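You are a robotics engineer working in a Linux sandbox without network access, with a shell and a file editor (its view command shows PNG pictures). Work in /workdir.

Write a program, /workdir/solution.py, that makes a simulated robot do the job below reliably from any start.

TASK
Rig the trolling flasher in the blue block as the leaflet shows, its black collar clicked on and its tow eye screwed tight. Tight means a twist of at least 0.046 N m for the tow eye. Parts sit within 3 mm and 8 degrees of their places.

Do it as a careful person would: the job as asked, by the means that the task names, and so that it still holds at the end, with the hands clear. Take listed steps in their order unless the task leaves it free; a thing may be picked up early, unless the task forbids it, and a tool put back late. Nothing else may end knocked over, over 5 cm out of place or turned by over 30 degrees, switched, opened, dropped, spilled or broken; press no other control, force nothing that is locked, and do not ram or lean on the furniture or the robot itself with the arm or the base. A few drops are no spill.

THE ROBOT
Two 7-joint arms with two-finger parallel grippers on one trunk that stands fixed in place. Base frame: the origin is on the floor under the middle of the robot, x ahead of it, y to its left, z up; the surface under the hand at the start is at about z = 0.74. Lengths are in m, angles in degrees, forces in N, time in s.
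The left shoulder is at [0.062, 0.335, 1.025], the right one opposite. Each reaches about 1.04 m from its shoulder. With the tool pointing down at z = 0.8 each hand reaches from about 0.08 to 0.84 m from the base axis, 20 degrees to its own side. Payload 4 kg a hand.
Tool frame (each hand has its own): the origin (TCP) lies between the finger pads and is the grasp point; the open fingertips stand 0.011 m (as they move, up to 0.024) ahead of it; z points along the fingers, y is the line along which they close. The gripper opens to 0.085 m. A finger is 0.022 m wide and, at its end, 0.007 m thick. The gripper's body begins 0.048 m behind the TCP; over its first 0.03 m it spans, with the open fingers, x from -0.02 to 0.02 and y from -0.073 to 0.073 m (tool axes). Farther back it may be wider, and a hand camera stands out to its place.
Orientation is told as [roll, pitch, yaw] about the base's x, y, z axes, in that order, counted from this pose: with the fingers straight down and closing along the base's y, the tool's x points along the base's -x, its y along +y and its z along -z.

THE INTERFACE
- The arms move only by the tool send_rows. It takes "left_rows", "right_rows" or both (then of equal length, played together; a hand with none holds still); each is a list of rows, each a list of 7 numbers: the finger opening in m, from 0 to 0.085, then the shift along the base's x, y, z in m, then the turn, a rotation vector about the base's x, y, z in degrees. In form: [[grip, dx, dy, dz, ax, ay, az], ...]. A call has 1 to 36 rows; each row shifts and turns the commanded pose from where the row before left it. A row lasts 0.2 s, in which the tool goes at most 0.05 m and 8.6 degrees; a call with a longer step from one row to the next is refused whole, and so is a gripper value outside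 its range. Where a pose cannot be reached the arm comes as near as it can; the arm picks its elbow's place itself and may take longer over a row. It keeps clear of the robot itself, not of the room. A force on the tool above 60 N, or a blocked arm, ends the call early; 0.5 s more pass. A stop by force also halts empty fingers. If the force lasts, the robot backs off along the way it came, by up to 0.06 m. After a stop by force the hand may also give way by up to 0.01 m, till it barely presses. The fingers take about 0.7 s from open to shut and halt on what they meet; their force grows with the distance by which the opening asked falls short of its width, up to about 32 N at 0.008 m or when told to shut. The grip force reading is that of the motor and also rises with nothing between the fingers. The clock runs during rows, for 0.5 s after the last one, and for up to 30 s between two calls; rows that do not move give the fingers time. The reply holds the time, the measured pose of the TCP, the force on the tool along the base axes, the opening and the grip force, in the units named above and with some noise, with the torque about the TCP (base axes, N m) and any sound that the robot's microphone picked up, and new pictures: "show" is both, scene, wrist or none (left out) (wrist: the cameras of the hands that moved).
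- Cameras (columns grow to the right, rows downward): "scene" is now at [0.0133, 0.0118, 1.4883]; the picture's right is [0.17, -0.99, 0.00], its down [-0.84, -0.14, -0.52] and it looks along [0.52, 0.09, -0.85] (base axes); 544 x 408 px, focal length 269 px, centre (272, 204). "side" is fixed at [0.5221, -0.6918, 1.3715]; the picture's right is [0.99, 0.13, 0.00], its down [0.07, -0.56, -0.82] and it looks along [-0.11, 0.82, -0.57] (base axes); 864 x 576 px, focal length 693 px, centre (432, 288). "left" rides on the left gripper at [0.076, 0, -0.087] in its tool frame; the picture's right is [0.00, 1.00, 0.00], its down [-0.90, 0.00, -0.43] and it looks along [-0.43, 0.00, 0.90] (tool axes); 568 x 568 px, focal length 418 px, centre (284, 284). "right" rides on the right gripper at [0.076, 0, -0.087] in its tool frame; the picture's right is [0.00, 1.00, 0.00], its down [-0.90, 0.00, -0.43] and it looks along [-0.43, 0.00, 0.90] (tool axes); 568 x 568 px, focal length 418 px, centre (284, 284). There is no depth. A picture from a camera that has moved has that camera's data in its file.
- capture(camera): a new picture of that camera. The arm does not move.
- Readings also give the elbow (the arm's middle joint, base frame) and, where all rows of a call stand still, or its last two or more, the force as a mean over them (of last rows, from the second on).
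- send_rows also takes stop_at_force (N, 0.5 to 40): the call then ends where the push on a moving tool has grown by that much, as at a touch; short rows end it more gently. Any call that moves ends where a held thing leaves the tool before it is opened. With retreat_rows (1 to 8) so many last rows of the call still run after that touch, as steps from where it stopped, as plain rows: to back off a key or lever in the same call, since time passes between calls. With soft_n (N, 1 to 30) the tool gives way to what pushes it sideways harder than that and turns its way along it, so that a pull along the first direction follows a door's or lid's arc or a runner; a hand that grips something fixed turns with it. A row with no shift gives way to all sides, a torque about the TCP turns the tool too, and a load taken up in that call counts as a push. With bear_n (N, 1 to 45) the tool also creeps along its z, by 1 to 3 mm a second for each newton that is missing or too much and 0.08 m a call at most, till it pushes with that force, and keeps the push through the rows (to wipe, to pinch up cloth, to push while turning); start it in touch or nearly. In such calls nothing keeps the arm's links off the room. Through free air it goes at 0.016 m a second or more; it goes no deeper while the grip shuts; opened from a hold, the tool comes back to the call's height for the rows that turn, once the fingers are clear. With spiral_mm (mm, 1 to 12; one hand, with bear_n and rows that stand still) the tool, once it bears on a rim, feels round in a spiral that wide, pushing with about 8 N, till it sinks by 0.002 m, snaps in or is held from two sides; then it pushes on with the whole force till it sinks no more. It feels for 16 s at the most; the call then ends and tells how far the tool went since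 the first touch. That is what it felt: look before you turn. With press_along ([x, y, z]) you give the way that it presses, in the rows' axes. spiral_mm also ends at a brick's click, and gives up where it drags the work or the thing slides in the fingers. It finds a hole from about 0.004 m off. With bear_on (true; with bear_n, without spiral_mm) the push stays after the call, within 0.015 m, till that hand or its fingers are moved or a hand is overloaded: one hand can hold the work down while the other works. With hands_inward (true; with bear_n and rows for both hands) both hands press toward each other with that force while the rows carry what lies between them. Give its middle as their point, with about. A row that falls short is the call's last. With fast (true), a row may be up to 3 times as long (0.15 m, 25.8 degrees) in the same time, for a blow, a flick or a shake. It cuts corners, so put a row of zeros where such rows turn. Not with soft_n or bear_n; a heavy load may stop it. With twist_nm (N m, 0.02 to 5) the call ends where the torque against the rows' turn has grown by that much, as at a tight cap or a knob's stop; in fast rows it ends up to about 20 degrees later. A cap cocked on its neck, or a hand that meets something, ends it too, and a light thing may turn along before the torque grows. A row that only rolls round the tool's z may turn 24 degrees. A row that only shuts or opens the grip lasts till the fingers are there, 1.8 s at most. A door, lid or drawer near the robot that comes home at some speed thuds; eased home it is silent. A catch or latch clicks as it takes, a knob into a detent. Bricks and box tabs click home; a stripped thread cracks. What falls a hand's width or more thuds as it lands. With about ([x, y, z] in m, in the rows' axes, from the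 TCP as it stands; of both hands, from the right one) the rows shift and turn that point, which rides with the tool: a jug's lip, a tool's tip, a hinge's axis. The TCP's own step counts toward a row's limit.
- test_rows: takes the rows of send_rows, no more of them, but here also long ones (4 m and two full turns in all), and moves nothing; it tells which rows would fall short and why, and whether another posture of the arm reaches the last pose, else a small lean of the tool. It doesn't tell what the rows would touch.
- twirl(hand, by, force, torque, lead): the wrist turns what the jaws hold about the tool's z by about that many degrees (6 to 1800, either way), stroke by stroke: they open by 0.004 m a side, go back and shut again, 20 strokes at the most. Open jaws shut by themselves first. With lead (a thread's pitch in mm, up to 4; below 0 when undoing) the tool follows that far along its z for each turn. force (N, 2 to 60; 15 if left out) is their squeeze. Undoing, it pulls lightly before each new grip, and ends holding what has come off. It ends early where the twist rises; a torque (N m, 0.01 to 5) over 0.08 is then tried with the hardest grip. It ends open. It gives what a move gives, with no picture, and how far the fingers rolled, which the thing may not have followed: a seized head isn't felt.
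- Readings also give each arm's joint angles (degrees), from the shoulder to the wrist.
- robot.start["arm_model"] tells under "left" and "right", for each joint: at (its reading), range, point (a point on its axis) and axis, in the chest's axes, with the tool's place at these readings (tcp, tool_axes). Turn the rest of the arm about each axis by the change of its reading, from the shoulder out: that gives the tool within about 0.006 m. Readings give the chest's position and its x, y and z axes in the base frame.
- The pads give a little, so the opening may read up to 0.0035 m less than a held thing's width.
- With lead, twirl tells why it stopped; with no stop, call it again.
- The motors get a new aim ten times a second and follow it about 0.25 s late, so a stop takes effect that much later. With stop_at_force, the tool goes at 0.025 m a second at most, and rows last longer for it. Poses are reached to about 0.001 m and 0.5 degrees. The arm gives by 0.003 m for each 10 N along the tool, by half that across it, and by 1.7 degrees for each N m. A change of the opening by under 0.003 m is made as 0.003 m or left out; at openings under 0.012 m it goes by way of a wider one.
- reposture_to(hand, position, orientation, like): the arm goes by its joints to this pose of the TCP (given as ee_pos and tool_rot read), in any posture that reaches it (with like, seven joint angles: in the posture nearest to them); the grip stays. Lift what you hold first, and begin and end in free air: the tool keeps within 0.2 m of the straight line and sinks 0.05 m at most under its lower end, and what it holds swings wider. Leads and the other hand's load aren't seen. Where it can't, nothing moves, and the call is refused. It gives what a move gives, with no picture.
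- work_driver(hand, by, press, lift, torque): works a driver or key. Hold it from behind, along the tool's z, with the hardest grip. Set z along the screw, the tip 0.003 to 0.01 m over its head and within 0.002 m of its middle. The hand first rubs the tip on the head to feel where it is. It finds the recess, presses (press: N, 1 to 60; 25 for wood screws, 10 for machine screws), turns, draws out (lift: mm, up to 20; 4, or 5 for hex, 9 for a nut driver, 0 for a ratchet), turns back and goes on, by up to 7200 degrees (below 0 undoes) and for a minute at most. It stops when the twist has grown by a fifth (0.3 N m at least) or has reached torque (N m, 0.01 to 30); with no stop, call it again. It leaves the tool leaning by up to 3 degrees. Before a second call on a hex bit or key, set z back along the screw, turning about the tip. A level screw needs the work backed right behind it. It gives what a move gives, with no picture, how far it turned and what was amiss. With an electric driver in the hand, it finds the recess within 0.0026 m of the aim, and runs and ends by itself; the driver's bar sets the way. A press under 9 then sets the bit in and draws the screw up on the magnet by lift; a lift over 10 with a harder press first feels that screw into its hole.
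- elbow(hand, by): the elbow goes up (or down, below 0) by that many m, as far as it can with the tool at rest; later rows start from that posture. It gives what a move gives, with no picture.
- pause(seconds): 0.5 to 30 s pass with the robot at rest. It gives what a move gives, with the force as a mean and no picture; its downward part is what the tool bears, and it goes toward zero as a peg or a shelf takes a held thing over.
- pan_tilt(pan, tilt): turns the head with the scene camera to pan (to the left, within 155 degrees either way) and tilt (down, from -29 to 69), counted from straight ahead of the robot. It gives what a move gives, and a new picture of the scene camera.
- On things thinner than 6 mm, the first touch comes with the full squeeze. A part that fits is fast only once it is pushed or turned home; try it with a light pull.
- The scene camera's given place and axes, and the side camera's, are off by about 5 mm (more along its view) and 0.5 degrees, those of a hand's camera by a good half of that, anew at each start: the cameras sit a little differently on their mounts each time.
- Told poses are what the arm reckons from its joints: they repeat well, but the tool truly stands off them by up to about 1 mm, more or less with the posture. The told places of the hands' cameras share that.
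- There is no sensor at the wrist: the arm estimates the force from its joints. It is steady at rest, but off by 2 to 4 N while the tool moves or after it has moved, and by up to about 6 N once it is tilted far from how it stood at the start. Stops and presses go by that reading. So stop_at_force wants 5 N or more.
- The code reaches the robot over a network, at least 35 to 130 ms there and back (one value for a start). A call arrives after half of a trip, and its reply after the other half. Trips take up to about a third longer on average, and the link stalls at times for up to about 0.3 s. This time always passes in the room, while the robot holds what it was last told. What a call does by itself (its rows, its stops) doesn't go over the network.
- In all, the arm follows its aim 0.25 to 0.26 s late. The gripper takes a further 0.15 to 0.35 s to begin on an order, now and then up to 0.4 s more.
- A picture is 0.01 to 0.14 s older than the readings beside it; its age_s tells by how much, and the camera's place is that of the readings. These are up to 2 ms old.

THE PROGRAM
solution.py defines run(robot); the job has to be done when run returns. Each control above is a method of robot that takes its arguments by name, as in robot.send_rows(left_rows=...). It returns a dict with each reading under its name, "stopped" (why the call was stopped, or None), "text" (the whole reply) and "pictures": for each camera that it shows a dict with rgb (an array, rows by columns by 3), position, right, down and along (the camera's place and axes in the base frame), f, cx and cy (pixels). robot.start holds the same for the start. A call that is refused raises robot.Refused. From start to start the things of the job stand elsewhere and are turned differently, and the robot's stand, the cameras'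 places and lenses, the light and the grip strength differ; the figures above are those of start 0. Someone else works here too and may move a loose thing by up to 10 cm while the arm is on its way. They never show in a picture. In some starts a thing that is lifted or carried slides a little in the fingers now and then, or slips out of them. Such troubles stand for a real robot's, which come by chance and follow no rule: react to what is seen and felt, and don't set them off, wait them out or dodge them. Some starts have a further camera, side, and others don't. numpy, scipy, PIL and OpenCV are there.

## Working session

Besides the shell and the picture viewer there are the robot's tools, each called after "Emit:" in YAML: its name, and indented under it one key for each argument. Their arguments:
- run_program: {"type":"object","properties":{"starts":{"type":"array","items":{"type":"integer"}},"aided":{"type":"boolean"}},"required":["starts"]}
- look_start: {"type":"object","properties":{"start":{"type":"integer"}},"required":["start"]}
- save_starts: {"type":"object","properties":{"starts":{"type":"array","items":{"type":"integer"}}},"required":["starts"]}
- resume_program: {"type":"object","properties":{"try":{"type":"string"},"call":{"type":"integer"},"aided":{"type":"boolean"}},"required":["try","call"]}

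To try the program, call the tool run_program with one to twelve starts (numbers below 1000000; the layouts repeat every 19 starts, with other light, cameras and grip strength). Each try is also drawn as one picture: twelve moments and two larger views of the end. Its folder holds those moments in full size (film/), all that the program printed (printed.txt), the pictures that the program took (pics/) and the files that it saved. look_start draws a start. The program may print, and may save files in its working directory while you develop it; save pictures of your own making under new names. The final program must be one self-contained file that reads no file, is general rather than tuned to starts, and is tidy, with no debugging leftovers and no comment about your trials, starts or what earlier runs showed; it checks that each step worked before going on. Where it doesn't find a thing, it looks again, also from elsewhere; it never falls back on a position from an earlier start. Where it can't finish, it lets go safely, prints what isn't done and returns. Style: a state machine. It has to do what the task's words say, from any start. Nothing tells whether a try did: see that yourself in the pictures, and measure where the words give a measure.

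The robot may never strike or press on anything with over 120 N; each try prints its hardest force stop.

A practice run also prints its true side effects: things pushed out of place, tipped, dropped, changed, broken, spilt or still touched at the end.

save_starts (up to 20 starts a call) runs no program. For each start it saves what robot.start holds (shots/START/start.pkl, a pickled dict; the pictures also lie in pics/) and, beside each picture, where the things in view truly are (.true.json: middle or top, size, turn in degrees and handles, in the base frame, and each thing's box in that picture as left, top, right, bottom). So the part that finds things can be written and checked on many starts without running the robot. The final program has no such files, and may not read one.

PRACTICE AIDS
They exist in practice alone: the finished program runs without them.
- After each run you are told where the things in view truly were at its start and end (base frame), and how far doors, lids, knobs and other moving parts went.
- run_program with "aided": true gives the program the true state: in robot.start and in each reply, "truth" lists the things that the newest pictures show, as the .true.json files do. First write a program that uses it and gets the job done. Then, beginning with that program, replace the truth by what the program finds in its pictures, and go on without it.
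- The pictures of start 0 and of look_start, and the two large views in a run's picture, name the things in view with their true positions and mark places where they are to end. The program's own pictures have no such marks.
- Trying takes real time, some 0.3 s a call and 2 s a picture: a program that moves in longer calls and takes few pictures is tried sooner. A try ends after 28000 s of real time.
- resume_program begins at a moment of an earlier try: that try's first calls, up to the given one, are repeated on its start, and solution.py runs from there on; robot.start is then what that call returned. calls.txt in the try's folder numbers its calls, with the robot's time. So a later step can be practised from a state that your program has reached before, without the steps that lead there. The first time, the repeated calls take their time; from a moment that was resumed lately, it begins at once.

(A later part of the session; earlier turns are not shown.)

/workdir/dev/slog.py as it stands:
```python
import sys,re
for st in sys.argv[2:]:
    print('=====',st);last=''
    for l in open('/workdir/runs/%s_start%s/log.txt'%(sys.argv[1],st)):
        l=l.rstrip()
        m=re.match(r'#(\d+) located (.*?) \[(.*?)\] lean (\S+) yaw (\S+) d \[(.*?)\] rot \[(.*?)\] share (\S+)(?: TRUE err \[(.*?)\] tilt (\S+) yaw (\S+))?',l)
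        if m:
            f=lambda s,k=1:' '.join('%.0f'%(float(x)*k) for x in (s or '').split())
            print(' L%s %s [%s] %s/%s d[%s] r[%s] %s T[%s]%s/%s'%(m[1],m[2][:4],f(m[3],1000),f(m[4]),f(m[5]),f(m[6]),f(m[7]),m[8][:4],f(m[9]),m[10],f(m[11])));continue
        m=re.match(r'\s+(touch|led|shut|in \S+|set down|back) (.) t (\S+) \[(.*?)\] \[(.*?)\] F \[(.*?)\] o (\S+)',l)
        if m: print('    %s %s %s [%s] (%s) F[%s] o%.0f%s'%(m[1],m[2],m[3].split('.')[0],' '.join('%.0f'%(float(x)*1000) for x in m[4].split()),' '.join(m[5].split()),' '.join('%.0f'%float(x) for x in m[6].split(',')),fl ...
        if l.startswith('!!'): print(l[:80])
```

```bash
cd /workdir && python3 dev/slog.py 040 215 216 217 218 219 213| grep -v "disc" | cut -c1-200
```

```text
===== 215
 L021 leaf [507 -359 834] 2/2 d[1 4 -0] r[-0 -2 0] 0.73 T[-3 1 0]1/0
    shut r 91 [508 -359 852] (2 -7) F[0 -1 1] o1
!! DROP leaf [0.014 0.072 0.   ] t 99.0
!! Step 1: dropped on purpose.
 L041 leaf [629 -284 757] 90/24 d[-6 1 -3] r[179 6 -2] 0.63 T[-6 0 2]84/0
    shut r 184 [622 -284 772] (0 22) F[0 2 3] o1
    set down r 201 [384 -404 789] (84 22) F[1 -1 1] o1
 L042 leaf [394 -395 767] 90/-10 d[10 3 -6] r[13 92 -3] 0.78 T[-0 -3 8]90/-10
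 L043 leaf [394 -392 767] 90/-10 d[0 3 0] r[-1 -3 -0] 0.82 T[0 -0 8]90/-10
    shut r 257 [399 -366 785] (-100 -14) F[-1 -1 3] o0
!! Step 1: the leaf is not between the fingers.
 L062 leaf [402 -394 767] 90/-8 d[8 -2 -0] r[0 2 2] 0.78 T[-0 -1 8]90/-8
    shut r 344 [406 -366 784] (-99 -6) F[1 0 0] o0
!! Step 1: the leaf is not between the fingers.
 L082 leaf [397 -393 767] 90/-9 d[-2 -58 8] r[2 -0 178] 0.79 T[-0 -1 8]90/-9
    touch r 432 [402 -363 779] (47 0) F[0 -2 0] o50
    led r 438 [401 -364 779] (-5 0) F[-1 0 4] o50
    led r 443 [403 -363 780] (-55 0) F[1 -2 5] o50
    led r 448 [402 -363 780] (-105 0) F[0 -1 4] o50
    led r 452 [403 -363 780] (-138 0) F[0 0 4] o50
 L102 leaf [394 -335 766] 90/-157 d[-8 -2 8] r[-0 -1 23] 0.79 T[-0 -2 7]90/-157
 L103 leaf [396 -334 764] 89/-160 d[2 1 -2] r[6 -11 -2] 0.63 T[1 -1 5]90/-157
    touch r 542 [408 -362 779] (75 0) F[0 -1 3] o50
    led r 547 [407 -362 779] (42 0) F[-1 -0 4] o50
 L123 leaf [408 -333 766] 90/179 d[1 -0 8] r[-0 -0 -1] 0.79 T[0 -2 7]90/179
    shut r 616 [408 -361 784] (89 -6) F[1 0 3] o0
!! Step 1: the leaf is not between the fingers.
!! EXPERIMENT leaf GIVEN UP t 662.2
    shut r 692 [490 237 794] (90 55) F[1 -2 1] o61
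!! Step 1: dropped on purpose.
    touch l 833 [431 140 783] (0 0) F[0 0 1] o0
    led l 839 [422 187 783] (0 0) F[-1 -3 9] o0
    led l 843 [411 240 783] (0 0) F[-0 -3 8] o0
    led l 846 [410 289 783] (0 0) F[-0 -4 9] o0
    led l 848 [410 311 783] (0 0) F[-2 -3 8] o0
    touch l 884 [413 279 783] (60 0) F[-1 -1 1] o0
    led l 889 [412 327 783] (60 0) F[-1 -3 4] o0
    shut l 916 [412 350 770] (87 36) F[1 0 -1] o61
    back l 926 [486 238 797] (60 54) F[0 -1 -1] o61
===== 216
 L021 leaf [460 -311 834] 0/1 d[1 -1 1] r[0 -0 1] 0.73 T[-1 -1 0]1/0
    shut r 97 [461 -311 852] (1 -8) F[-1 1 2] o1
!! DROP leaf [-0.053  0.167  0.   ] t 105.1
!! Step 1: dropped on purpose.
 L041 leaf [499 -139 777] 85/7 d[0 -0 0] r[-0 1 -0] 0.66 T[0 -0 2]84/2
    shut r 200 [504 -139 793] (2 -17) F[-2 -1 2] o1
!! Step 1: the leaf slipped from the fingers.
 L060 leaf [493 -140 760] 90/-99 d[62 -11 2] r[-32 -177 -0] 0.83 T[1 0 1]90/-100
    touch r 306 [441 -134 785] (-30 12) F[1 -1 2] o0
    led r 311 [394 -124 784] (-30 12) F[2 2 7] o0
    led r 315 [360 -172 784] (-30 12) F[-1 4 9] o0
    led r 319 [362 -224 784] (-30 12) F[-1 4 9] o0
    led r 322 [360 -275 784] (-30 12) F[-1 2 9] o0
 L062 leaf [412 -282 761] 90/-99 d[-1 -2 3] r[0 -0 0] 0.82 T[1 -0 2]90/-100
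    touch r 356 [377 -274 785] (-30 -12) F[-1 0 3] o0
    led r 360 [378 -313 784] (-30 -12) F[1 3 8] o0
 L064 leaf [412 -322 759] 90/-100 d[-0 0 1] r[0 -0 -1] 0.91 T[-0 0 0]90/-100
    touch r 399 [382 -317 779] (-155 0) F[-2 -1 3] o50
    led r 405 [381 -316 779] (-105 0) F[-2 1 2] o50
    led r 409 [382 -317 780] (-55 0) F[-2 -1 4] o50
    led r 411 [382 -316 780] (-42 0) F[-0 -1 4] o50
 L084 leaf [393 -290 759] 90/-16 d[11 -4 1] r[-0 0 -16] 0.87 T[1 -0 -0]90/-16
    touch r 495 [386 -319 779] (-71 0) F[-2 0 2] o50
    led r 499 [385 -319 779] (-42 0) F[-2 2 7] o50
 L104 leaf [385 -290 758] 90/1 d[0 -1 0] r[-0 0 1] 0.87 T[1 -1 -0]90/1
    touch r 581 [383 -298 785] (60 -12) F[-1 2 2] o0
    led r 586 [383 -348 785] (60 -12) F[-1 3 6] o0
    led r 587 [383 -363 784] (60 -12) F[-0 4 9] o0
 L106 leaf [382 -358 763] 72/1 d[-3 -1 0] r[-1 -1 -0] 0.77 T[0 -0 1]71/1
    shut r 614 [383 -393 770] (91 -5) F[-3 -0 2] o30
    in 10.2 r 633 [460 -327 813] (91 69) F[-2 3 7] o30
    in 10.2 r 645 [460 -326 813] (91 69) F[-1 -0 9] o30
    in 15.6 r 653 [461 -330 818] (91 68) F[0 -0 8] o30
    in 15.4 r 661 [461 -325 818] (91 69) F[-2 0 6] o30
    in -3.4 r 671 [460 -331 799] (91 69) F[-3 -1 8] o30
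 L108 leaf [462 -313 834] 0/-2 d[3 -2 -0] r[0 0 -2] 0.35 T[2 -48 -0]1/0
!! Step 1: the leaf is not where it was.
 L127 leaf [343 -26 761] 91/178 d[-45 -65 -8] r[-67 2 -166] 0.56 T[-118 179 -42]1/0
 L128 leaf [343 -7 762] 94/180 d[1 19 1] r[5 94 2] 0.06 T[-116 198 -39]1/0
!! Step 1: the leaf is not where it was.
!! EXPERIMENT leaf GIVEN UP t 843.6
    shut r 883 [440 292 793] (90 51) F[-1 0 7] o60
!! Step 1: dropped on purpose.
    touch l 999 [350 220 784] (0 -12) F[-0 -1 2] o0
    led l 1004 [398 220 784] (0 -12) F[-3 -1 7] o0
    led l 1008 [449 241 784] (0 -12) F[-6 -0 10] o0
    led l 1012 [501 248 784] (0 -12) F[-4 -5 9] o0
    touch l 1045 [476 248 783] (0 0) F[-0 -0 2] o0
    led l 1049 [524 249 783] (0 0) F[-3 1 8] o0
    shut l 1088 [544 248 770] (0 34) F[-0 0 0] o61
    back l 1126 [445 305 798] (-120 52) F[-1 -1 3] o60
===== 217
 L021 leaf [460 -410 834] 0/-0 d[0 -0 -0] r[0 -0 0] 0.68 T[-2 -0 0]1/0
    shut r 98 [460 -410 852] (0 -8) F[-1 0 0] o1
!! DROP leaf [-0.074  0.129  0.   ] t 104.7
!! Step 1: dropped on purpose.
 L041 leaf [451 -248 764] 88/-80 d[2 -0 3] r[175 31 3] 0.76 T[-0 0 3]87/-81
    shut r 198 [416 -253 783] (10 -4) F[-1 0 2] o0 STOP
!! Step 1: the leaf is not between the fingers.
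 L061 leaf [448 -235 761] 90/-88 d[0 -2 2] r[-170 -7 -1] 0.79 T[-1 0 2]90/-88
    touch r 314 [413 -236 784] (0 -12) F[0 1 2] o0
    led r 320 [364 -255 784] (0 -12) F[1 3 7] o0
    led r 322 [343 -275 784] (0 -12) F[2 3 8] o0
 L063 leaf [376 -275 760] 90/-88 d[-2 -1 2] r[0 -0 0] 0.83 T[-1 -0 1]90/-88
    touch r 357 [347 -276 779] (-143 0) F[-0 2 0] o50
    led r 363 [346 -276 779] (-95 0) F[0 1 4] o51
    led r 368 [346 -276 780] (-42 0) F[-1 1 3] o50
 L083 leaf [362 -257 760] 90/-19 d[16 -11 2] r[0 -0 -19] 0.84 T[-1 -1 1]90/-19
    touch r 454 [353 -285 779] (-74 0) F[0 2 1] o50
    led r 459 [352 -286 779] (-42 0) F[1 0 4] o50
 L103 leaf [352 -256 760] 90/0 d[-1 0 2] r[0 0 1] 0.84 T[-0 0 0]90/1
    touch r 564 [346 -285 785] (0 -12) F[1 2 1] o0
    led r 570 [316 -324 784] (0 -12) F[1 3 6] o0
    led r 573 [316 -375 784] (0 -12) F[0 3 8] o0
    led r 578 [346 -425 784] (0 -12) F[-0 4 8] o0
    led r 579 [346 -435 784] (0 -12) F[0 2 8] o0
 L105 leaf [350 -406 760] 90/1 d[-1 -1 2] r[-0 -0 0] 0.83 T[0 -0 1]90/1
    touch r 628 [344 -409 784] (0 -12) F[0 1 2] o0
    led r 633 [345 -458 784] (0 -12) F[2 3 9] o0
 L107 leaf [350 -456 764] 72/1 d[1 0 1] r[-1 -2 -0] 0.79 T[-1 0 0]71/1
    shut r 663 [350 -496 767] (91 12) F[-0 0 1] o30
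    in 14.2 r 677 [460 -426 812] (90 91) F[-0 -0 2] o29
    in -2.6 r 685 [459 -422 796] (90 91) F[-1 3 3] o29
 L109 leaf [459 -410 834] 0/-2 d[-0 1 -0] r[-0 0 -2] 0.41 T[-2 -45 0]1/0
!! Step 1: the leaf is not where it was.
 L128 leaf [470 -475 758] 96/27 d[2 -0 -2] r[2 0 0] 0.82 T[0 0 0]95/27
    shut r 790 [463 -455 791] (-62 0) F[2 2 16] o10
!! Step 1: the leaf is not between the fingers.
!! EXPERIMENT leaf GIVEN UP t 841.3
    shut r 868 [440 192 793] (90 51) F[1 -0 0] o60
!! Step 1: dropped on purpose.
    shut r 975 [419 125 785] (104 36) F[-0 -0 1] o60
    back r 987 [440 193 793] (90 51) F[0 0 4] o60
===== 218
 L021 leaf [609 -360 834] 1/1 d[1 -1 -1] r[1 -0 2] 0.64 T[-2 0 0]1/0
    shut r 83 [611 -360 852] (1 -8) F[-3 -1 2] o1
!! DROP leaf [0.005 0.155 0.   ] t 90.7
!! Step 1: dropped on purpose.
 L041 leaf [715 -235 740] 90/7 d[18 20 -61] r[-118 31 31] 0.87 T[-1 -1 -1]90/7
 L042 leaf [714 -234 741] 90/7 d[-0 0 0] r[0 -0 -0] 0.83 T[-1 -0 -0]90/7
!! Step 1: there is no way to take the leaf.
 L061 leaf [714 -234 741] 90/7 d[-0 1 0] r[0 -0 0] 0.83 T[-1 0 -0]90/7
!! Step 1: there is no way to take the leaf.
 L080 leaf [714 -234 741] 90/7 d[-0 -0 -0] r[0 0 -0] 0.84 T[-1 0 -0]90/7
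!! Step 1: there is no way to take the leaf.
!! EXPERIMENT leaf GIVEN UP t 316.3
    shut r 334 [589 243 794] (90 52) F[2 1 1] o60
!! Step 1: dropped on purpose.
 L120 leaf [582 130 788] 0/71 d[0 -0 1] r[-0 0 -0] 0.75 T[-1 -0 2]0/-109
    shut r 442 [578 119 805] (71 52) F[-1 0 3] o14
    set down r 451 [422 210 805] (107 54) F[-0 1 5] o14
    touch l 479 [538 199 782] (0 0) F[-0 -1 -0] o0
    led l 483 [558 199 782] (0 0) F[-2 0 5] o0
    touch l 563 [601 200 783] (0 0) F[-1 0 0] o0
    led l 568 [650 188 783] (0 0) F[1 -2 6] o0
    touch l 602 [619 190 783] (0 0) F[1 1 0] o0
    led l 607 [668 209 783] (0 0) F[-2 -0 7] o0
    led l 608 [674 209 783] (0 0) F[-3 -1 9] o0
    shut l 638 [695 209 769] (0 34) F[2 0 -3] o60
    back l 658 [584 246 792] (30 53) F[-0 0 -2] o60
===== 219
 L021 leaf [560 -260 834] 0/-2 d[0 0 -1] r[0 -0 0] 0.74 T[-1 -0 0]1/0
    shut r 87 [561 -260 851] (-2 -8) F[-2 0 4] o1
!! DROP leaf [-0.011  0.107  0.   ] t 94.9
!! Step 1: dropped on purpose.
 L041 leaf [643 -146 773] 85/-1 d[-1 1 -4] r[1 -0 -0] 0.72 T[-1 -0 -2]84/-1
    shut r 177 [611 -145 786] (-1 7) F[-1 1 2] o1
    set down r 188 [368 -61 789] (-8 2) F[-2 1 4] o1
 L042 leaf [397 -80 758] 90/80 d[-2 -15 -16] r[89 -14 -2] 0.66 T[-1 -1 -1]90/78
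 L043 leaf [397 -80 759] 90/78 d[0 -0 1] r[1 0 -2] 0.77 T[-0 -0 0]90/78
    touch r 230 [368 -74 779] (23 0) F[-1 1 3] o50
    led r 236 [367 -74 780] (75 0) F[-2 0 4] o50
    led r 241 [368 -74 780] (125 0) F[-2 0 2] o50
    led r 243 [368 -74 780] (138 0) F[-2 -1 4] o50
 L063 leaf [381 -44 758] 90/-24 d[13 -0 0] r[35 164 -3] 0.63 T[1 2 -1]90/153
    touch r 316 [368 -72 779] (101 0) F[-2 1 3] o50
    led r 321 [368 -71 778] (138 0) F[-2 1 6] o50
 L083 leaf [338 -107 763] 101/24 d[-30 -65 5] r[-7 -59 11] 0.82 T[-30 -61 10]90/-176
 L084 leaf [370 -45 759] 90/-176 d[32 62 -4] r[17 -119 10] 0.87 T[0 -0 0]90/-176
 L085 leaf [369 -46 759] 90/-176 d[-1 -0 0] r[-0 -0 0] 0.82 T[0 -1 0]90/-176
    touch r 412 [371 -75 783] (90 0) F[-2 2 4] o0
    led r 418 [421 -116 783] (90 0) F[-4 3 8] o0
    led r 422 [432 -164 783] (90 0) F[-2 4 7] o0
    led r 426 [422 -215 783] (90 0) F[0 2 8] o0
    led r 429 [410 -266 783] (90 0) F[-4 4 8] o0
 L087 leaf [405 -234 760] 90/-176 d[-4 2 2] r[-0 -0 0] 0.81 T[-0 -0 0]90/-176
    touch r 461 [406 -236 783] (60 0) F[-2 2 4] o0
    led r 466 [406 -284 783] (60 0) F[-1 4 8] o0
    led r 468 [405 -310 783] (60 0) F[-1 4 7] o0
 L089 leaf [403 -308 764] 72/-176 d[-2 -2 1] r[-1 0 0] 0.77 T[0 -1 1]72/-176
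    shut r 495 [405 -343 768] (94 -4) F[-2 1 3] o30
    in 16.3 r 509 [559 -276 818] (89 69) F[1 0 2] o30
    in 1.1 r 516 [560 -277 803] (89 69) F[0 2 0] o30
 L091 leaf [561 -261 834] 1/180 d[2 -1 -0] r[0 1 1] 0.70 T[1 -0 0]1/179
    shut r 535 [561 -261 852] (180 -7) F[-1 0 4] o1
!! EXPERIMENT leaf RECOVERED t 538.1
    in 0.1 r 557 [562 -261 852] (-1 -9) F[-3 1 9] o1
    shut r 579 [541 344 792] (90 51) F[-0 -0 2] o60
!! Step 1: dropped on purpose.
    touch l 674 [486 291 783] (-60 0) F[-0 0 1] o0
    led l 679 [536 282 783] (-60 0) F[-3 -0 8] o0
    led l 682 [586 281 783] (-60 0) F[-3 -1 9] o0
    led l 684 [608 300 783] (-60 0) F[-3 -2 8] o0
    touch l 718 [571 300 783] (-60 0) F[-2 0 -0] o0
    led l 723 [619 310 783] (-60 0) F[-4 0 8] o0
    led l 724 [624 310 783] (-60 0) F[-3 -0 7] o0
    shut l 755 [644 309 768] (0 33) F[-1 0 0] o61
    back l 776 [537 344 793] (60 51) F[2 2 5] o61
 L119 leaf [557 -261 834] 1/0 d[-5 -0 -0] r[1 -1 1] 0.76 T[-2 -0 -0]1/0
    shut r 804 [558 -261 851] (1 -8) F[-1 0 5] o1
!! DROP leaf [-0.061  0.067  0.   ] t 808.2
!! Step 1: dropped on purpose.
 L139 leaf [412 -258 761] 98/101 d[-55 -13 -10] r[36 -172 22] 0.64 T[-1 -0 0]99/102
    shut r 882 [434 -252 785] (11 -1) F[-1 -2 5] o30
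    set down r 892 [364 -60 783] (-8 -6) F[-1 2 5] o30
 L140 leaf [339 -56 759] 90/82 d[-1 0 -0] r[1 4 -0] 0.87 T[-0 0 -0]90/82
    touch r 931 [369 -59 779] (137 0) F[-2 1 4] o50
    led r 937 [368 -60 780] (85 0) F[-2 1 3] o50
    led r 941 [368 -60 780] (42 0) F[-2 0 3] o50
 L160 leaf [355 -34 760] 90/30 d[-14 -4 2] r[0 -0 30] 0.88 T[-0 -0 0]90/30
    touch r 1010 [370 -60 779] (85 0) F[-1 0 6] o50
    led r 1015 [370 -61 780] (42 0) F[-1 0 5] o50
 L180 leaf [356 -33 759] 90/18 d[-14 -3 1] r[0 0 18] 0.87 T[-0 0 0]90/18
    touch r 1087 [365 -62 779] (73 0) F[-2 0 5] o50
    led r 1092 [365 -62 779] (42 0) F[-0 -0 5] o50
===== 213
 L021 leaf [460 -410 834] 0/4 d[0 1 -1] r[-0 -0 4] 0.73 T[-1 0 0]1/0
    shut r 94 [460 -410 852] (3 -8) F[-0 -2 0] o1
!! DROP leaf [-0.045  0.076  0.   ] t 101.1
!! Step 1: dropped on purpose.
 L041 leaf [524 -329 773] 98/-166 d[6 1 3] r[-4 0 2] 0.66 T[3 -0 3]99/178
    shut r 198 [528 -328 788] (3 -14) F[1 0 1] o1
    set down r 209 [392 -255 792] (14 -6) F[-0 -0 1] o1
 L042 leaf [389 -263 758] 90/115 d[-2 -7 -15] r[85 30 8] 0.67 T[0 0 -1]90/114
 L043 leaf [390 -264 759] 90/114 d[1 -1 1] r[0 -0 -1] 0.81 T[1 0 0]90/114
    touch r 265 [362 -276 779] (59 0) F[-0 -0 1] o50
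    led r 271 [362 -276 780] (105 0) F[0 -1 5] o50
    led r 274 [363 -276 780] (138 0) F[0 -0 4] o50
 L063 leaf [372 -246 758] 90/160 d[10 0 -0] r[-0 0 -20] 0.63 T[2 2 -1]90/158
    touch r 380 [362 -273 779] (-75 0) F[-0 -1 1] o50
    led r 385 [362 -273 780] (-42 0) F[-1 -2 6] o51
 L083 leaf [366 -246 760] 86/174 d[4 -2 2] r[3 -20 -5] 0.66 T[1 1 -2]90/174
    touch r 480 [358 -276 785] (0 -12) F[0 0 0] o0
    led r 486 [388 -324 784] (0 -12) F[-2 2 9] o0
    led r 489 [400 -376 784] (0 -12) F[0 2 10] o0
    led r 493 [398 -425 784] (0 -12) F[-1 3 8] o0
    led r 494 [398 -436 784] (0 -12) F[-1 3 7] o0
 L085 leaf [406 -407 760] 90/174 d[-1 -1 2] r[-0 -0 -1] 0.79 T[-0 -1 1]90/174
    touch r 529 [406 -410 783] (30 0) F[0 -1 2] o0
    led r 534 [407 -458 783] (30 0) F[1 4 9] o0
 L087 leaf [405 -457 764] 71/175 d[-1 0 2] r[-0 -0 1] 0.80 T[0 -0 1]71/175
    shut r 560 [402 -492 770] (85 -3) F[-0 -0 2] o30
    in 8.0 r 575 [461 -426 811] (93 68) F[2 -3 -0] o30
 L089 leaf [462 -407 834] 2/-180 d[2 2 -0] r[-1 1 -3] 0.78 T[2 1 0]2/180
    shut r 612 [462 -407 852] (-180 -7) F[-0 -1 2] o1
!! EXPERIMENT leaf RECOVERED t 615.4
    in 16.6 r 630 [463 -407 868] (0 -9) F[-0 -1 1] o1
    in 16.6 r 635 [463 -405 868] (0 -9) F[-1 -1 2] o1
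    in 0.6 r 647 [463 -408 852] (0 -9) F[0 0 1] o1
    shut r 674 [440 192 793] (90 51) F[3 -3 0] o60
!! Step 1: dropped on purpose.
    shut r 892 [384 143 782] (91 58) F[2 -2 0] o60
    back r 901 [440 192 794] (90 51) F[2 -4 6] o60
```

```bash
cd /workdir && cat src/f_grasp.py src/d_world.py
```

```text
# ---------------------------------------------------------------- ways to take a part

TILTS = np.arange(-38, 63, 4.0)  # at which the hand can work close over the board
# Holds that serve only to move a part: the hand's tilt, and how many mm off the middle of the pads the part sits.
ODD_HOLDS = ((0, 0), (0, 7), (0, -7), (0, 8.5), (0, -8.5), (25, -6), (25, -9), (38, -9), (-25, 9), (-36, 8))
SHALLOW_HOLDS = ((0, 0), (0, 4), (0, -4), (0, 7), (0, -7), (10, -7), (-10, 7))


def spread_for(width):
    """The opening with which the fingers go round a part."""
    return min(OPEN, width + 0.012)


def landing(kind, held, width):
    """How best to let a held part go over a level floor: its cost, the tool's pose and whether the part will stand."""
    leans = np.array([lean(hand(0, tilt) @ held.axis) for tilt in TILTS])
    stands = leans.min() < kind.rock
    misses = leans if stands else abs(leans - kind.lying)
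    corners, options = box_corners(hand_boxes(spread_for(width))), []
    for tilt, miss in zip(TILTS, misses):
        if miss < (kind.rock if stands else misses.min() + 10):
            pose = kind.shape.resting(hand(0, tilt) @ held.R, np.zeros(3), 0.0) @ held.inverse()
            drop = max(0.0, -pose(corners)[:, 2].min())
            cost = drop / MM + 4 * (miss / max(kind.rock, 5)) ** 2
            options.append((cost, pose.shifted(UP * (drop + 0.3 * MM)), stands))
    return min(options, key=lambda option: option[0])


class Grasp:
    """A way to take a thing: the hand's axes and a spot in the thing's frame, and the point between the pads for it.

    With a final one the thing can go straight to its place; else it is set down first.
    """

    def __init__(self, pose, axes, spot, pinch, width, cost=0.0, final=True):
        self.pose, self.spot, self.width, self.cost, self.final = pose, spot, width, cost, final
        self.tool, self.pinch, self.opening = pinching(spot, axes, pinch), pinch, spread_for(width)

    @property
    def way_off(self):
        """The direction from which the fingers come, and in which they lift the thing."""
        closing = self.pose.R @ self.tool.R[:, 1]
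        return self.pose.axis if lean(self.pose.axis) < 42 else unit(UP - closing * closing[2])


def grasps_of(part, floor, propped):
    if part.shape is SHAFT:
        yield from shaft_grasps(part)
    elif part.shape is LEAF and part.fallen:
        yield from leaf_grasps(part)
    else:
        yield from standing_grasps(part) if part.stands else lying_grasps(part, floor)
    if propped:
        yield from shallow_grasps(part, floor)


def shaft_grasps(part):
    """Ways to take the lying shaft: near its tab and deep in the fingers, as far as what is under it allows."""
    kind, down = part.kind, azimuth(-part.pose.R[2])
    holds, dips = kind.hold + np.array([0, -10, 15, 35, 60, 90]) * MM, np.array([11, 7, 5, 3.8, 2.8]) * MM
    for axes, bother in ((hand(down, kind.tilt), 0), (hand(down + 180, -40), 8)):
        tilt = hand_angles(part.pose.R @ axes)[1]
        for hold, dip in itertools.product(holds, dips):
            cost = bother + (kind.dip - dip) / MM + abs(hold - kind.hold) / 0.008
            yield Grasp(part.pose, axes, UP * hold, pinch_point(kind.width, dip, tilt), kind.width, cost)


def standing_grasps(part):
    """Ways to take a part that stands. A carrier that leans swings in the grip, so it has to be stood up first."""
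    kind, spot = part.kind, UP * part.kind.hold
    steady = part.shape is not CARRIER or lean(part.pose.axis) < 10
    for angle in kind.spins:
        pinch = pinch_point(kind.width, kind.dip, kind.tilt)
        yield Grasp(part.pose, hand(angle, kind.tilt), spot, pinch, kind.width, 0, steady)
        for tilt, x in ODD_HOLDS if not kind.perch else ():
            pinch = pinch_point(kind.width, kind.dip, tilt, x * MM)
            yield Grasp(part.pose, hand(angle, tilt), spot, pinch, kind.width, 14 + abs(x) / 7, False)


def leaf_grasps(part):
    """Ways to take a fallen leaf: by its faces if it is steep, else across its widest part, if there is air below."""
    by_faces = [(z, 0, cover, 1.2) for z in (70, 55, 40, 25, 10) for cover in (8, 3)]
    by_rim = [(40, x, cover, 31) for x in (0, 4, -4, 7.5, -7.5) for cover in (9, 6.5, 4.5)]
    for angle, tilt in itertools.product((0, 90, 180, 270), range(-180, 180, 8)):
        axes = hand(angle, tilt)
        _, closing, fingers = part.pose.R[2] @ axes
        if abs(closing) >= 0.72 or fingers >= -0.5:
            continue
        for z, x, cover, width in np.array(by_rim if angle % 180 else by_faces) * MM:
            cost = 10 + 8 * (1 + fingers) + (9 * MM - cover + abs(x) / 3) / MM + max(0, abs(tilt) - 66) / 20
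            grasp = Grasp(part.pose, axes, UP * z, np.array([x, 0, fingertip(width) - cover]), width, cost, False)
            if grasp.tool.local(LEAF.corners)[:, 2].min() > fingertip(width) - 0.05:
                yield grasp


def shallow_grasps(part, floor):
    """Ways to take a flat part that has just a little air under it: by its rim, with the fingertips at the floor."""
    width, spot = (2 * leaf_half_width(0) * MM if part.shape is LEAF else part.kind.width), part.shape.middle
    for az, (tilt, x) in itertools.product(part.sides(), SHALLOW_HOLDS):
        pinch = pinch_point(width, part.middle[2] - floor - 0.5 * MM, tilt, x * MM)
        yield Grasp(part.pose, part.pose.R.T @ hand(az, tilt), spot, pinch, width, 30 + abs(tilt) + abs(x) / 2, False)


def lying_grasps(part, floor):
    """Ways to take a part that has fallen over: across its axis, by its ends or, if nothing else fits, askew."""
    kind = part.kind
    for pose in part.ends():
        toward = azimuth(pose.axis)
        ways = [(az, UP * kind.hold, kind.width)
                for az in toward + np.arange(0, 360, 180 if lean(pose.axis) < 160 else 30)]
        if kind.reversible:
            ways.append((toward + 90, kind.shape.middle, kind.shape.height))
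        for az, spot, width in ways:
            dip = min(pose(spot)[2] - floor - 0.7 * MM, 10 * MM)
            for tilt in (58, 52, 40, 28, 16, 8, 0, -8, -16, -24, -31, -38):
                for x in (-7, -3.5, 0, 3.5, 7) + (-8.5, 8.5) * (tilt == 0):
                    pinch = pinch_point(width, dip, tilt, x * MM)
                    cover = fingertip(width) - pinch[2]
                    if cover < 2.5 * MM:
                        continue
                    cost = max(0, 4 * MM - cover) / MM + abs(x) / 14
                    grasp = Grasp(pose, pose.R.T @ hand(az, tilt), spot, pinch, width, cost)
                    held = grasp.tool.inverse()
                    on_shaft = upright_tilt(held.axis)
                    threads = kind.shape in (BEAD, KEEL, TUBE, CONE) and (50 < on_shaft < 67 or -39 < on_shaft < -30)
                    if threads and abs(held.axis[1]) < 0.1:
                        tips = np.array([[side, 0, fingertip(width)] for side in (-PAD_HALF, PAD_HALF)])
                        hang = -grasp.tool(tips)[:, 2].min()
                        grasp.cost += 2 * (on_shaft < 0) + max(0, hang) / 0.004
                    else:
                        cost, _, stands = landing(kind, held, width)
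                        grasp.cost, grasp.final = grasp.cost + cost + (6 if stands else 20), False
                    yield grasp
    for az, (tilt, x) in itertools.product(range(0, 360, 15), ODD_HOLDS + ((52, -7),)):
        across = (part.cloud - part.middle) @ heading(az + 90)
        spot = part.middle + heading(az + 90) * (across.max() + across.min()) / 2
        pinch = pinch_point(np.ptp(across), spot[2] - floor - 0.7 * MM, tilt, x * MM)
        yield Grasp(part.pose, part.pose.R.T @ hand(az, tilt), part.pose.local(spot), pinch, np.ptp(across), 45, False)


# ---------------------------------------------------------------- the kit and the bench

WALLS = np.array([0.42, 0.57])  # how far behind and left of the board's middle the arms may go
APRON = 0.048  # how far the table reaches out from under the board's near edge
THREAD_TILT = 52


class Kind:
    """A sort of part. It is gripped where it is width wide, at height hold; the pads reach dip below that.

    On the shaft it sinks over the part below and takes up rise. Let go with a lean under rock, it falls on its foot;
    knocked over, it leans by lying. Its stand holds it at height perch over the board. A fit of sure finds it.
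    """

    def __init__(self, name, shape, colour, width=0, hold=0, dip=0, rise=None, sink=0, spins=range(0, 360, 15),
                 tilt=THREAD_TILT, rock=24, lying=90, perch=0, sure=0.45):
        self.name, self.shape, self.colour, self.spins, self.tilt = name, shape, colour, spins, tilt
        self.width, self.hold, self.dip, self.sink, self.perch = np.array([width, hold, dip, sink, perch]) * MM
        self.rise = shape.height - self.sink if rise is None else rise * MM
        self.rock, self.lying, self.sure = rock, lying, sure
        self.unlike = colour if colour in ("red", "green", "orange", "blue") else "foreign"
        self.reversible = shape in (BEAD, KEEL, COLLAR, TUBE)


# In the order in which they are looked for: the plainest first.
KINDS = {kind.name: kind for kind in [
    Kind("leaflet", LEAFLET, "paper", sure=0.3),
    Kind("block", BLOCK, "blue"),
    Kind("leaf hood", HOOD, "orange", 15.6, 14.5, 4.6, sink=5.4, rock=42),
    Kind("leaf carrier", CARRIER, "orange", 15, 28, 6, rock=40),
    Kind("red bead", BEAD, "red", 13, 5, 4.3),
    Kind("green bead", BEAD, "green", 13, 5, 4.3, sure=0.57),
    Kind("disc star", STAR, "grey", 61, 0.6, 6, rise=1.2, spins=(0, 90, 180, 270), perch=21),
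    Kind("shaft", SHAFT, "grey", 4, 46, 11, tilt=58, rock=0, perch=8.3),
    Kind("star bush", BUSH, "white", 26, 4.5, 3.7, rise=8.2, rock=40, lying=121),
    Kind("collar", COLLAR, "black", 26, 4.2, 3.2, rise=8.4, rock=42),
    Kind("keel weight", KEEL, "grey", 18, 8, 7),
    Kind("core tube", TUBE, "white", 11, 12, 9, rock=6),
    Kind("leaf", LEAF, "silver", 1.2, 70, 8, rise=0, spins=(0,), tilt=-8, rock=0, perch=6, sure=0.32),
    Kind("tow eye", EYE, "brass", 12.8, 7, 4, tilt=0),
    Kind("nose cone", CONE, "grey", 20, 3.6, 2.9, rock=34, lying=121)]}


class Body:
    def __init__(self, shape, pose):
        self.shape, self.pose = shape, pose

    @property
    def middle(self):
        return self.pose(self.shape.middle)

    @property
    def cloud(self):
        return self.pose(self.shape.cloud)


class Thing(Body):
    def __init__(self, kind, pose, fallen=False):
        super().__init__(kind.shape, pose)
        self.kind, self.fallen, self.slot, self.measured = kind, fallen, None, False

    @property
    def perched(self):
        return self.kind.perch > 0 and not self.fallen

    @property
    def stands(self):
        return self.shape is SHAFT or lean(self.pose.axis) < 42

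    @property
    def flat(self):
        """Whether it is a leaf or the star, and has fallen."""
        return self.fallen and self.shape in (LEAF, STAR)

    def sides(self):
        """Where the camera of an upright hand may be when the fingers are round it as it lies flat, in degrees."""
        if self.shape is LEAF:
            return azimuth(self.pose.axis) + np.array([0, 180])
        return self.pose.yaw + np.arange(0, 360, 90)

    def ends(self):
        """Its pose, and the one with the other end up if that is all the same."""
        return [self.pose, reversed_pose(self.shape, self.pose)][:1 + self.kind.reversible]


def reversed_pose(shape, pose):
    return pose @ Pose(UP * shape.height, np.diag([1.0, -1.0, -1.0]))


def box_gaps(boxes, points):
    """Least distance from points to boxes; below zero inside."""
    if not len(points):
        return 1.0
    q = np.maximum(boxes[:, None, 0] - points, points - boxes[:, None, 1])
    return (norm(np.maximum(q, 0)) + np.minimum(q.max(2), 0)).min()


def box_corners(boxes):
    choice = np.array([[i & 1, i & 2, i & 4] for i in range(8)]) > 0
    return np.where(choice, boxes[:, None, 1], boxes[:, None, 0]).reshape(-1, 3)


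class Bench:
    """The board on the table with the fixtures, the loose parts and the rig."""

    def __init__(self, board):
        self.board, self.half = board, BOARD.corners.max(0)[:2]
        self.fixtures, self.loose, self.rig = [], [], []
        self.rim = board(Sheet(np.array([[-1, -1], [1, -1], [1, 1], [-1, 1]]) * self.half / MM).edges(None)[0])

    def follow(self, board):
        """Takes note that the board has been pushed elsewhere, with all that is on it."""
        move = board @ self.board.inverse()
        self.board, self.rim = board, move(self.rim)
        for body in self.bodies():
            body.pose = move @ body.pose

    def inset(self, points):
        """How far inside the board's edge points lie."""
        return (self.half - abs(self.board.local(points)[..., :2])).min(-1)

    def off_table(self, points):
        return self.board.local(points)[..., 0] < -self.half[0] - APRON

    def floor(self, points):
        return np.where(self.inset(points) > 0, BOARD_Z, TABLE_Z)

    def outward(self, point):
        """The way out over the board's nearest edge, in degrees."""
        local = self.board.local(point)[:2]
        return self.board.yaw + azimuth(local * (self.half - abs(local) <= self.inset(point)))

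    def settled(self, shape, pose):
        """Where a part comes to rest after a slide: level on the board, or leaning off its edge."""
        middle, k = pose(shape.middle), (abs(pose.R[2]) + (np.ptp(shape.corners, axis=0) < 2 * MM)).argmax()
        pose = shape.resting(swing(pose.R[:, k], UP * np.sign(pose.R[2, k])) @ pose.R, middle, BOARD_Z)
        edge = at_height(middle + self.inset(middle) * heading(self.outward(middle)), BOARD_Z)
        return pose if self.inset(middle) > 0 else Pose(edge, tipped(self.outward(middle), 19)) @ Pose(-edge) @ pose

    def props(self, thing):
        """Whether a flat part rests on something besides the board or the table."""
        cloud, floor = self.cloud(thing), self.floor(thing.middle)
        low = cloud[(cloud[:, 2] > floor + 3 * MM) & (cloud[:, 2] < thing.cloud[:, 2].max() + 0.007)]
        return thing.flat and bool(np.any(Plan(thing.shape, thing.pose).outside(low) < 0))

    def rim_near(self, thing):
        """The board's edge, where it rises above a thing's foot."""
        return self.rim if self.floor(thing.middle) < BOARD_Z else self.rim[:0]

    def forget(self, thing):
        self.loose = [each for each in self.loose if each is not thing]

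    def bodies(self, *but):
        return [body for body in self.fixtures + self.loose + self.rig if body not in but]

    def cloud(self, *but):
        return np.concatenate([body.cloud for body in self.bodies(*but)])

    def room(self, tool, boxes, cloud):
        """The gap between a hand and the nearest point of a cloud, up to 50 mm."""
        corners = tool(box_corners(boxes))
        near = np.all((cloud > corners.min(0) - 0.05) & (cloud < corners.max(0) + 0.05), axis=1)
        return min(0.05, box_gaps(boxes, tool.local(cloud[near])))

    def headroom(self, tool, boxes):
        """The gap between a hand and the board or table."""
        corners = tool(box_corners(boxes))
        return min((corners[:, 2] - self.floor(corners)).min(), self.room(tool, boxes, self.rim))


def pinch_point(width, dip, tilt, x=None):
    """The point between the pads that the lowest corner of a tilted hand passes by dip; x may set it to one side."""
    sine, cosine = np.sin(np.radians(tilt)), np.cos(np.radians(tilt))
    if x is None:
        x = -max(0.0, PAD_HALF - dip / (abs(sine) + cosine)) * np.clip(tilt / 25, -1, 1)
    back = (dip - PAD_HALF * abs(sine) - x * sine) / cosine
    return np.array([x, 0, fingertip(width) - back])


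def upright_tilt(axis):
    """The tilt of the hand that stands up an axis given in the tool frame."""
    return np.degrees(np.arctan2(axis[0], -axis[2]))


def pinching(point, R, pinch):
    """The tool pose with axes R that has its pinch point at point."""
    return Pose(point - R @ pinch, R)


def swung(pose, point, degrees):
    """A pose turned about the vertical through a point."""
    return Pose(point, spin(degrees)) @ Pose(-point) @ pose


def blend(a, b, share):
    return Pose(a.p + share * (b.p - a.p), turn(share * rotvec(b.R @ a.R.T)) @ a.R)


def spread(poses, step=0.015):
    """Poses at small steps along a path."""
    dense = []
    for a, b in zip(poses, poses[1:]):
        count = int(max(norm(b.p - a.p), 0.15 * norm(rotvec(b.R @ a.R.T))) / step) + 1
        dense += [blend(a, b, k / count) for k in range(count)]
    return dense + [poses[-1]]
```

```bash
cd /workdir && sed -n 215,359p src/c_shapes.py; grep -n "held" runs/040_start21[3-9]/log.txt | grep -v "^.*   " | cut -c1-220; cat dev/show.py; cat /tmp/offline.txt | tail
```

```text
ON_EDGE = turn([np.pi / 2, 0, 0])
BORE = 2.35
BEAD = Shape(Round([(4.4, 0), (5.9, 1.5), (6.5, 3.8), (6.5, 6.2), (5.9, 8.5), (4.4, 10)], BORE))
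KEEL = Shape(Round([(7, 0), (9, 2.2), (9, 13.8), (7, 16)], BORE),
             face=Shape(Round([(9, 13.8), (7, 16)], BORE, crease=40)))
BUSH = Shape(Round([(12.5, 0), (13, 0.5), (13, 7.2), (12.2, 8)], BORE, (0.7, 0)),
             Round([(7.2, 8), (7.2, 17), (6.3, 18)], BORE, (0, 0.7)))
COLLAR = Shape(Round([(12.4, 0), (13, 0.6), (13, 6.9), (12.4, 7.5)], 7.5, (0.5, 0.5)))
CARRIER = Shape(Round([(7.5, 0), (7.5, 33.3), (6.8, 34)], BORE),
                *[Box((7, -3.35, 0), (35.5, 3.35, 21), Pose(R=spin(angle))) for angle in (0, 90, 180, 270)],
                *[Sheet([(11.5, -1.7), (33, -1.7), (33, 1.7), (11.5, 1.7)], Pose(UP * 21 * MM, spin(angle)))
                  for angle in (0, 90, 180, 270)])
TUBE = Shape(Round([(5, 0), (5.5, 0.5), (5.5, 50.3), (5, 50.8)], BORE))
HOOD = Shape(Round([(31, 0), (31, 8.3), (30.3, 9)], BORE, (0.7, 0)),
             Round([(7.8, 9), (7.8, 18.3), (7.1, 19)], BORE, (0, 0.7)))
CONE = Shape(Round([(9.5, 0), (10, 0.5), (10, 7.5), (5.5, 15)], BORE), face=Shape(Round([(5.5, 13), (5.5, 15)], BORE)))
EYE = Shape(Round([(6, 0), (6.4, 2.5), (6.4, 9.5), (3.5, 11.8)]),
            Round([(5.7, -1), (6.4, -0.4), (6.4, 0.4), (5.7, 1)], 4.4, (0, 0), Pose([0, 0, 17 * MM], ON_EDGE)))
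STAR = Shape(Sheet(star_rim(), Pose(UP * 0.8 * MM), bore=22))
STAR_ROUND = Shape(Round([(60, 0), (60, 1.2)]))
LEAF = Shape(Sheet(leaf_rim(), Pose(R=ON_EDGE)))
TAB = Shape(Box((-5.7, -2, 0), (5.7, 2, 22)), Round([(5, 22), (5, 25)]))
SHAFT = Shape(*TAB.pieces, Rod(25, 223))
BLOCK = Shape(Box((-50, -35, 0), (50, 35, 22)))
EASEL = Pose(R=pitch(-68))
LEAFLET = Shape(Sheet([(0, -210), (60, -210), (60, 210), (0, 210)], EASEL))
BOARD = Shape(Box((-150, -380, -18), (150, 380, 0)))

# What belongs to a thing and stays when it is taken, in that thing's frame.
STANDS = {
    LEAFLET: Shape(*[Sheet([(-3, y), (305, y), (305, y + 115), (-3, y + 115)], EASEL) for y in range(-230, 230, 115)]),
    BLOCK: Shape(*[Box((near, -24, 0), (near + 12, 24, 8), Pose(R=spin(90 * k)))
                   for k, near in enumerate((50, 35, 50, 35))]),
    SHAFT: Shape(*[Box((top, -half, z - 6), (14, half, z + 6)) for top, half in ((2, 15), (-7, 5)) for z in (94, 164)]),
    STAR: Shape(Round([(14, -20), (14, 0)]), Round([(7, 0), (7, 8)])),
    LEAF: Shape(Box((-16, -22.5, -6), (16, 22.5, 0)), Box((-14, -4, 0), (14, 4, 16))),
    TUBE: Shape(Round([(2.2, 0), (2.2, 12)]))}


def hand_boxes(opening):
    """The hand as boxes in the tool frame: pads, fingers, links, body, camera and wrist."""
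    face, tip = opening / 2 / MM, fingertip(opening) / MM
    sided = [((-11, face, tip - 37.5), (11, face + 6.5, tip)),
             ((-8, face + 6, tip - 22), (8, face + 13, tip - 2)),
             ((-14, face + 1, tip - 50), (14, face + 20, tip - 22)),
             ((-20, min(face, 8), -62), (20, face / 2 + 46, tip - 47))]
    boxes = sided + [((a[0], -b[1], a[2]), (b[0], -a[1], b[2])) for a, b in sided]
    boxes += [((-20, -73, -105), (20, 73, -52)), ((-38, -42, -150), (38, 42, -100)), ((-56, -20, -123), (-34, 20, -84)),
              ((60, -18, -118), (99, 18, -83)), ((30, -48, -172), (84, 48, -135)), ((-46, -46, -260), (46, 46, -150)),
              ((-75, -75, -385), (75, 75, -260))]
    return np.array(boxes) * MM


def finger_mask(view):
    """The pixels of a hand's picture that its own fingers cover."""
    mask = np.zeros(view.size[::-1], np.uint8)
    for low, high in hand_boxes(view.opening)[:9]:
        fill(mask, cv2.convexHull(view.project(view.tool(Box(low / MM, high / MM).corners)).astype(np.float32)))
    return cv2.dilate(mask, np.ones((5, 5), np.uint8))


# ---------------------------------------------------------------- fitting shapes to pictures

def seen_edges(shape, pose, view):
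    points, tangents = shape.edges(pose.local(view.camera.p))
    uv, normals = view.outline(pose(points), tangents @ pose.R.T)
    keep = view.contains(uv, 6)
    if view.bench:
        keep &= (pose(points)[:, 2] > BOARD_Z - 3 * MM) | (view.bench.inset(view.hit(uv, BOARD_Z)) < -0.5 * MM)
    pixel = np.round(uv[keep]).astype(int)
    keep[keep] = view.covered[pixel[:, 1], pixel[:, 0]] == 0
    return points[keep], uv[keep], normals[keep]


def fit(shape, pose, views, shift, tilt, reaches=(6, 4, 3, 2, 2), prior=None, pivot=None):
    """Fits a shape's edges to pictures; shift (m) and tilt (degrees) say how far it may be off the prior.

    Gives the pose and the share of its edges that were found.
    """
    prior = prior or pose
    pivot = shape.middle if pivot is None else pivot
    sigma = np.r_[np.broadcast_to(shift, 3), np.radians(np.broadcast_to(tilt, 3))]
    base = Pose(prior(pivot), prior.R)
    x = np.r_[pose(pivot) - base.p, rotvec(pose.R @ prior.R.T)]
    share = 0.0

    def placed(x):
        return base.nudged(x) @ Pose(-pivot)

    for reach in reaches:
        marks = []
        for view in views:
            points, uv, normals = seen_edges(shape, placed(x), view)
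            if len(points) > 3:
                offset, strength = view.nearest_edges(uv, normals, reach)
                marks.append((view, points, uv + normals * offset[:, None], normals, strength))
        if not marks:
            return pose, 0.0

        def misses(x):
            now = placed(x)
            return np.concatenate([((view.project(now(points)) - target) * normals).sum(1)
                                   for view, points, target, normals, _ in marks])

        strength = np.concatenate([mark[4] for mark in marks])
        for _ in range(2):
            weight = np.clip(strength / 0.04, 0, 1) / np.sqrt(1 + (3 * misses(x) / reach) ** 2) / 1.2
            x = refine(lambda x: misses(x) * weight, x, sigma, 1)
        share = np.mean(np.clip(strength / 0.025, 0, 1) * np.exp(-0.5 * (misses(x) / 0.9) ** 2))
    return placed(x), share


def best_move(shape, pose, views, moves, pivot=None):
    """Tries a grid spanned by two small moves (shift and turn); gives the pose with the most contrast at its edges."""
    pivot = shape.middle if pivot is None else pivot

    def moved(u):
        return Pose(pose(pivot), pose.R).nudged(np.asarray(u) @ moves) @ Pose(-pivot)

    seen = []
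    for view in views:
        points, uv, normals = seen_edges(shape, pose, view)
        if len(points) > 5:
            flow = np.stack([view.project(moved(u)(points)) - view.project(moved(-u)(points))
                             for u in np.eye(2)], 1) / 2
            seen.append((view, uv, normals, flow))
    if not seen:
        return pose
    count = int(np.clip(max(norm(flow).max() for *_, flow in seen), 3, 45))
    grid = np.mgrid[-count:count + 1, -count:count + 1].reshape(2, -1).T / count
    grid = grid[norm(grid) <= 1]
    merit = 0
    for view, uv, normals, flow in seen:
        spots = uv[:, None] + grid @ flow
        g = norm(sample(view.img, spots + normals[:, None]) - sample(view.img, spots - normals[:, None]))
        merit = merit + np.sqrt(np.minimum(g, 0.15)).mean(0)
    return moved(grid[(merit * (1 - 0.08 * norm(grid) ** 2)).argmax()])


def shifts(*ways):
    return np.c_[ways, np.zeros((len(ways), 3))]


LEVEL = np.eye(3)[:2]
runs/040_start214/log.txt:187:#113 held leaf [-0.032  -0.0002  0.0037] lean 111.6 yaw 90.3  share 0.000 TRUE err [-0.2 -1.6  0.5] tilt 1 yaw -176.0
runs/040_start216/log.txt:169:#107 held leaf [ 0.0353 -0.0006  0.0043] lean 111.4 yaw 89.8  share 0.000 TRUE err [-0.2 -0.2 -1.6] tilt 1 yaw 0.0
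runs/040_start217/log.txt:167:#108 held leaf [0.0356 0.0004 0.0153] lean 89.2 yaw 91.1  share 0.000 TRUE err [-0.3  0.9 -2.3] tilt 2 yaw 16.0
runs/040_start219/log.txt:146:#090 held leaf [0.0355 0.0002 0.0025] lean 111.6 yaw -89.7  share 0.000 TRUE err [ 0.1 -0.7 -0.1] tilt 1 yaw 178.0
"""show.py RUN glob... : overlays of noted fits"""
exec(open('/workdir/dev/env.py').read())
import argparse
a=argparse.ArgumentParser();a.add_argument('run');a.add_argument('pats',nargs='+');a.add_argument('-c',type=int,default=6);a.add_argument('-s',type=int,default=300);a.add_argument('-f',action='store_true');a.add_argument('-z',type=float,default=1)
a.add_argument('-n',type=int,default=99);a=a.parse_args();r,_,st=a.run.partition(':');ds=[d for x in (st.split(',') if st else ['*']) for d in sorted(glob.glob('/workdir/runs/%s_start%s'%(r.zfill(3),x)))]
fs=[f for d in ds for f in sorted({f for p in a.pats for f in glob.glob(d+'/v*%s*.fit'%p)})[:a.n]];ims=[]
for f in fs:
    n,p,R,_=pickle.load(open(f,'rb'));v=loadv(f[:-4]);P=Pose(p,R)
    if '_held_' in f: v=v.in_hand()
    sh=Shape(Rod(150,222.5)) if n=='rod' else KINDS[n].shape
    if a.f:
        im=v.rgb.copy()
        for u in seen_edges(sh,P,v)[1]: cv2.circle(im,tuple(np.round(u*16).astype(int)),10,(0,255,255),-1,cv2.LINE_AA,4)
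        im=cv2.resize(im,(a.s,a.s),interpolation=cv2.INTER_AREA)
    else:
        if n=='rod': sh.middle=UP*.21;sh.radius=.02
        im=overlay(v,sh,P,s=a.s,half=int(a.z*(min(260,sh.radius*v.f/v.camera.local(P(sh.middle))[2]*1.25)+8)))
    cv2.putText(im,f.split('_start')[1].split('/')[0]+' '+os.path.basename(f)[1:-4],(2,12),0,.42,(255,255,0),1,cv2.LINE_AA);ims.append(im)
mont(ims,'/tmp/m.png',a.c)
0 22s green bead n=16 from block [ 0.071 -0.202] gap 5: shut r(49,0) set down r(41,-1) shut r(101,51) >r(79,52) 
1 10s leaf carrier n=7 from block [0.096 0.069] gap 10: shut l(-59,52) >l(-65,52) 
2 124s green bead n=16 from block [-0.073  0.011] gap 8: <drag 4> touch r(150,-24) -> [-0.103  0.001] (10s) shut l(27,51) >l(-15,51) 
3 83s nose cone n=15 from block [-0.039 -0.127] gap 9: shut l(-19,51) >l(-65,52) 
4 251s red bead n=14 from block [-0.08  -0.021] gap 6: -> [-0.08  -0.021] (44s) shut r(75,51) set down r(-6,49) 
   TROUBLE there is no way to slide the red bead in slide_part FAIL
5 15s red bead n=14 from block [-0.144 -0.065] gap 5: shut r(113,52) inward 18 r(113,52) >r(74,51) 
```

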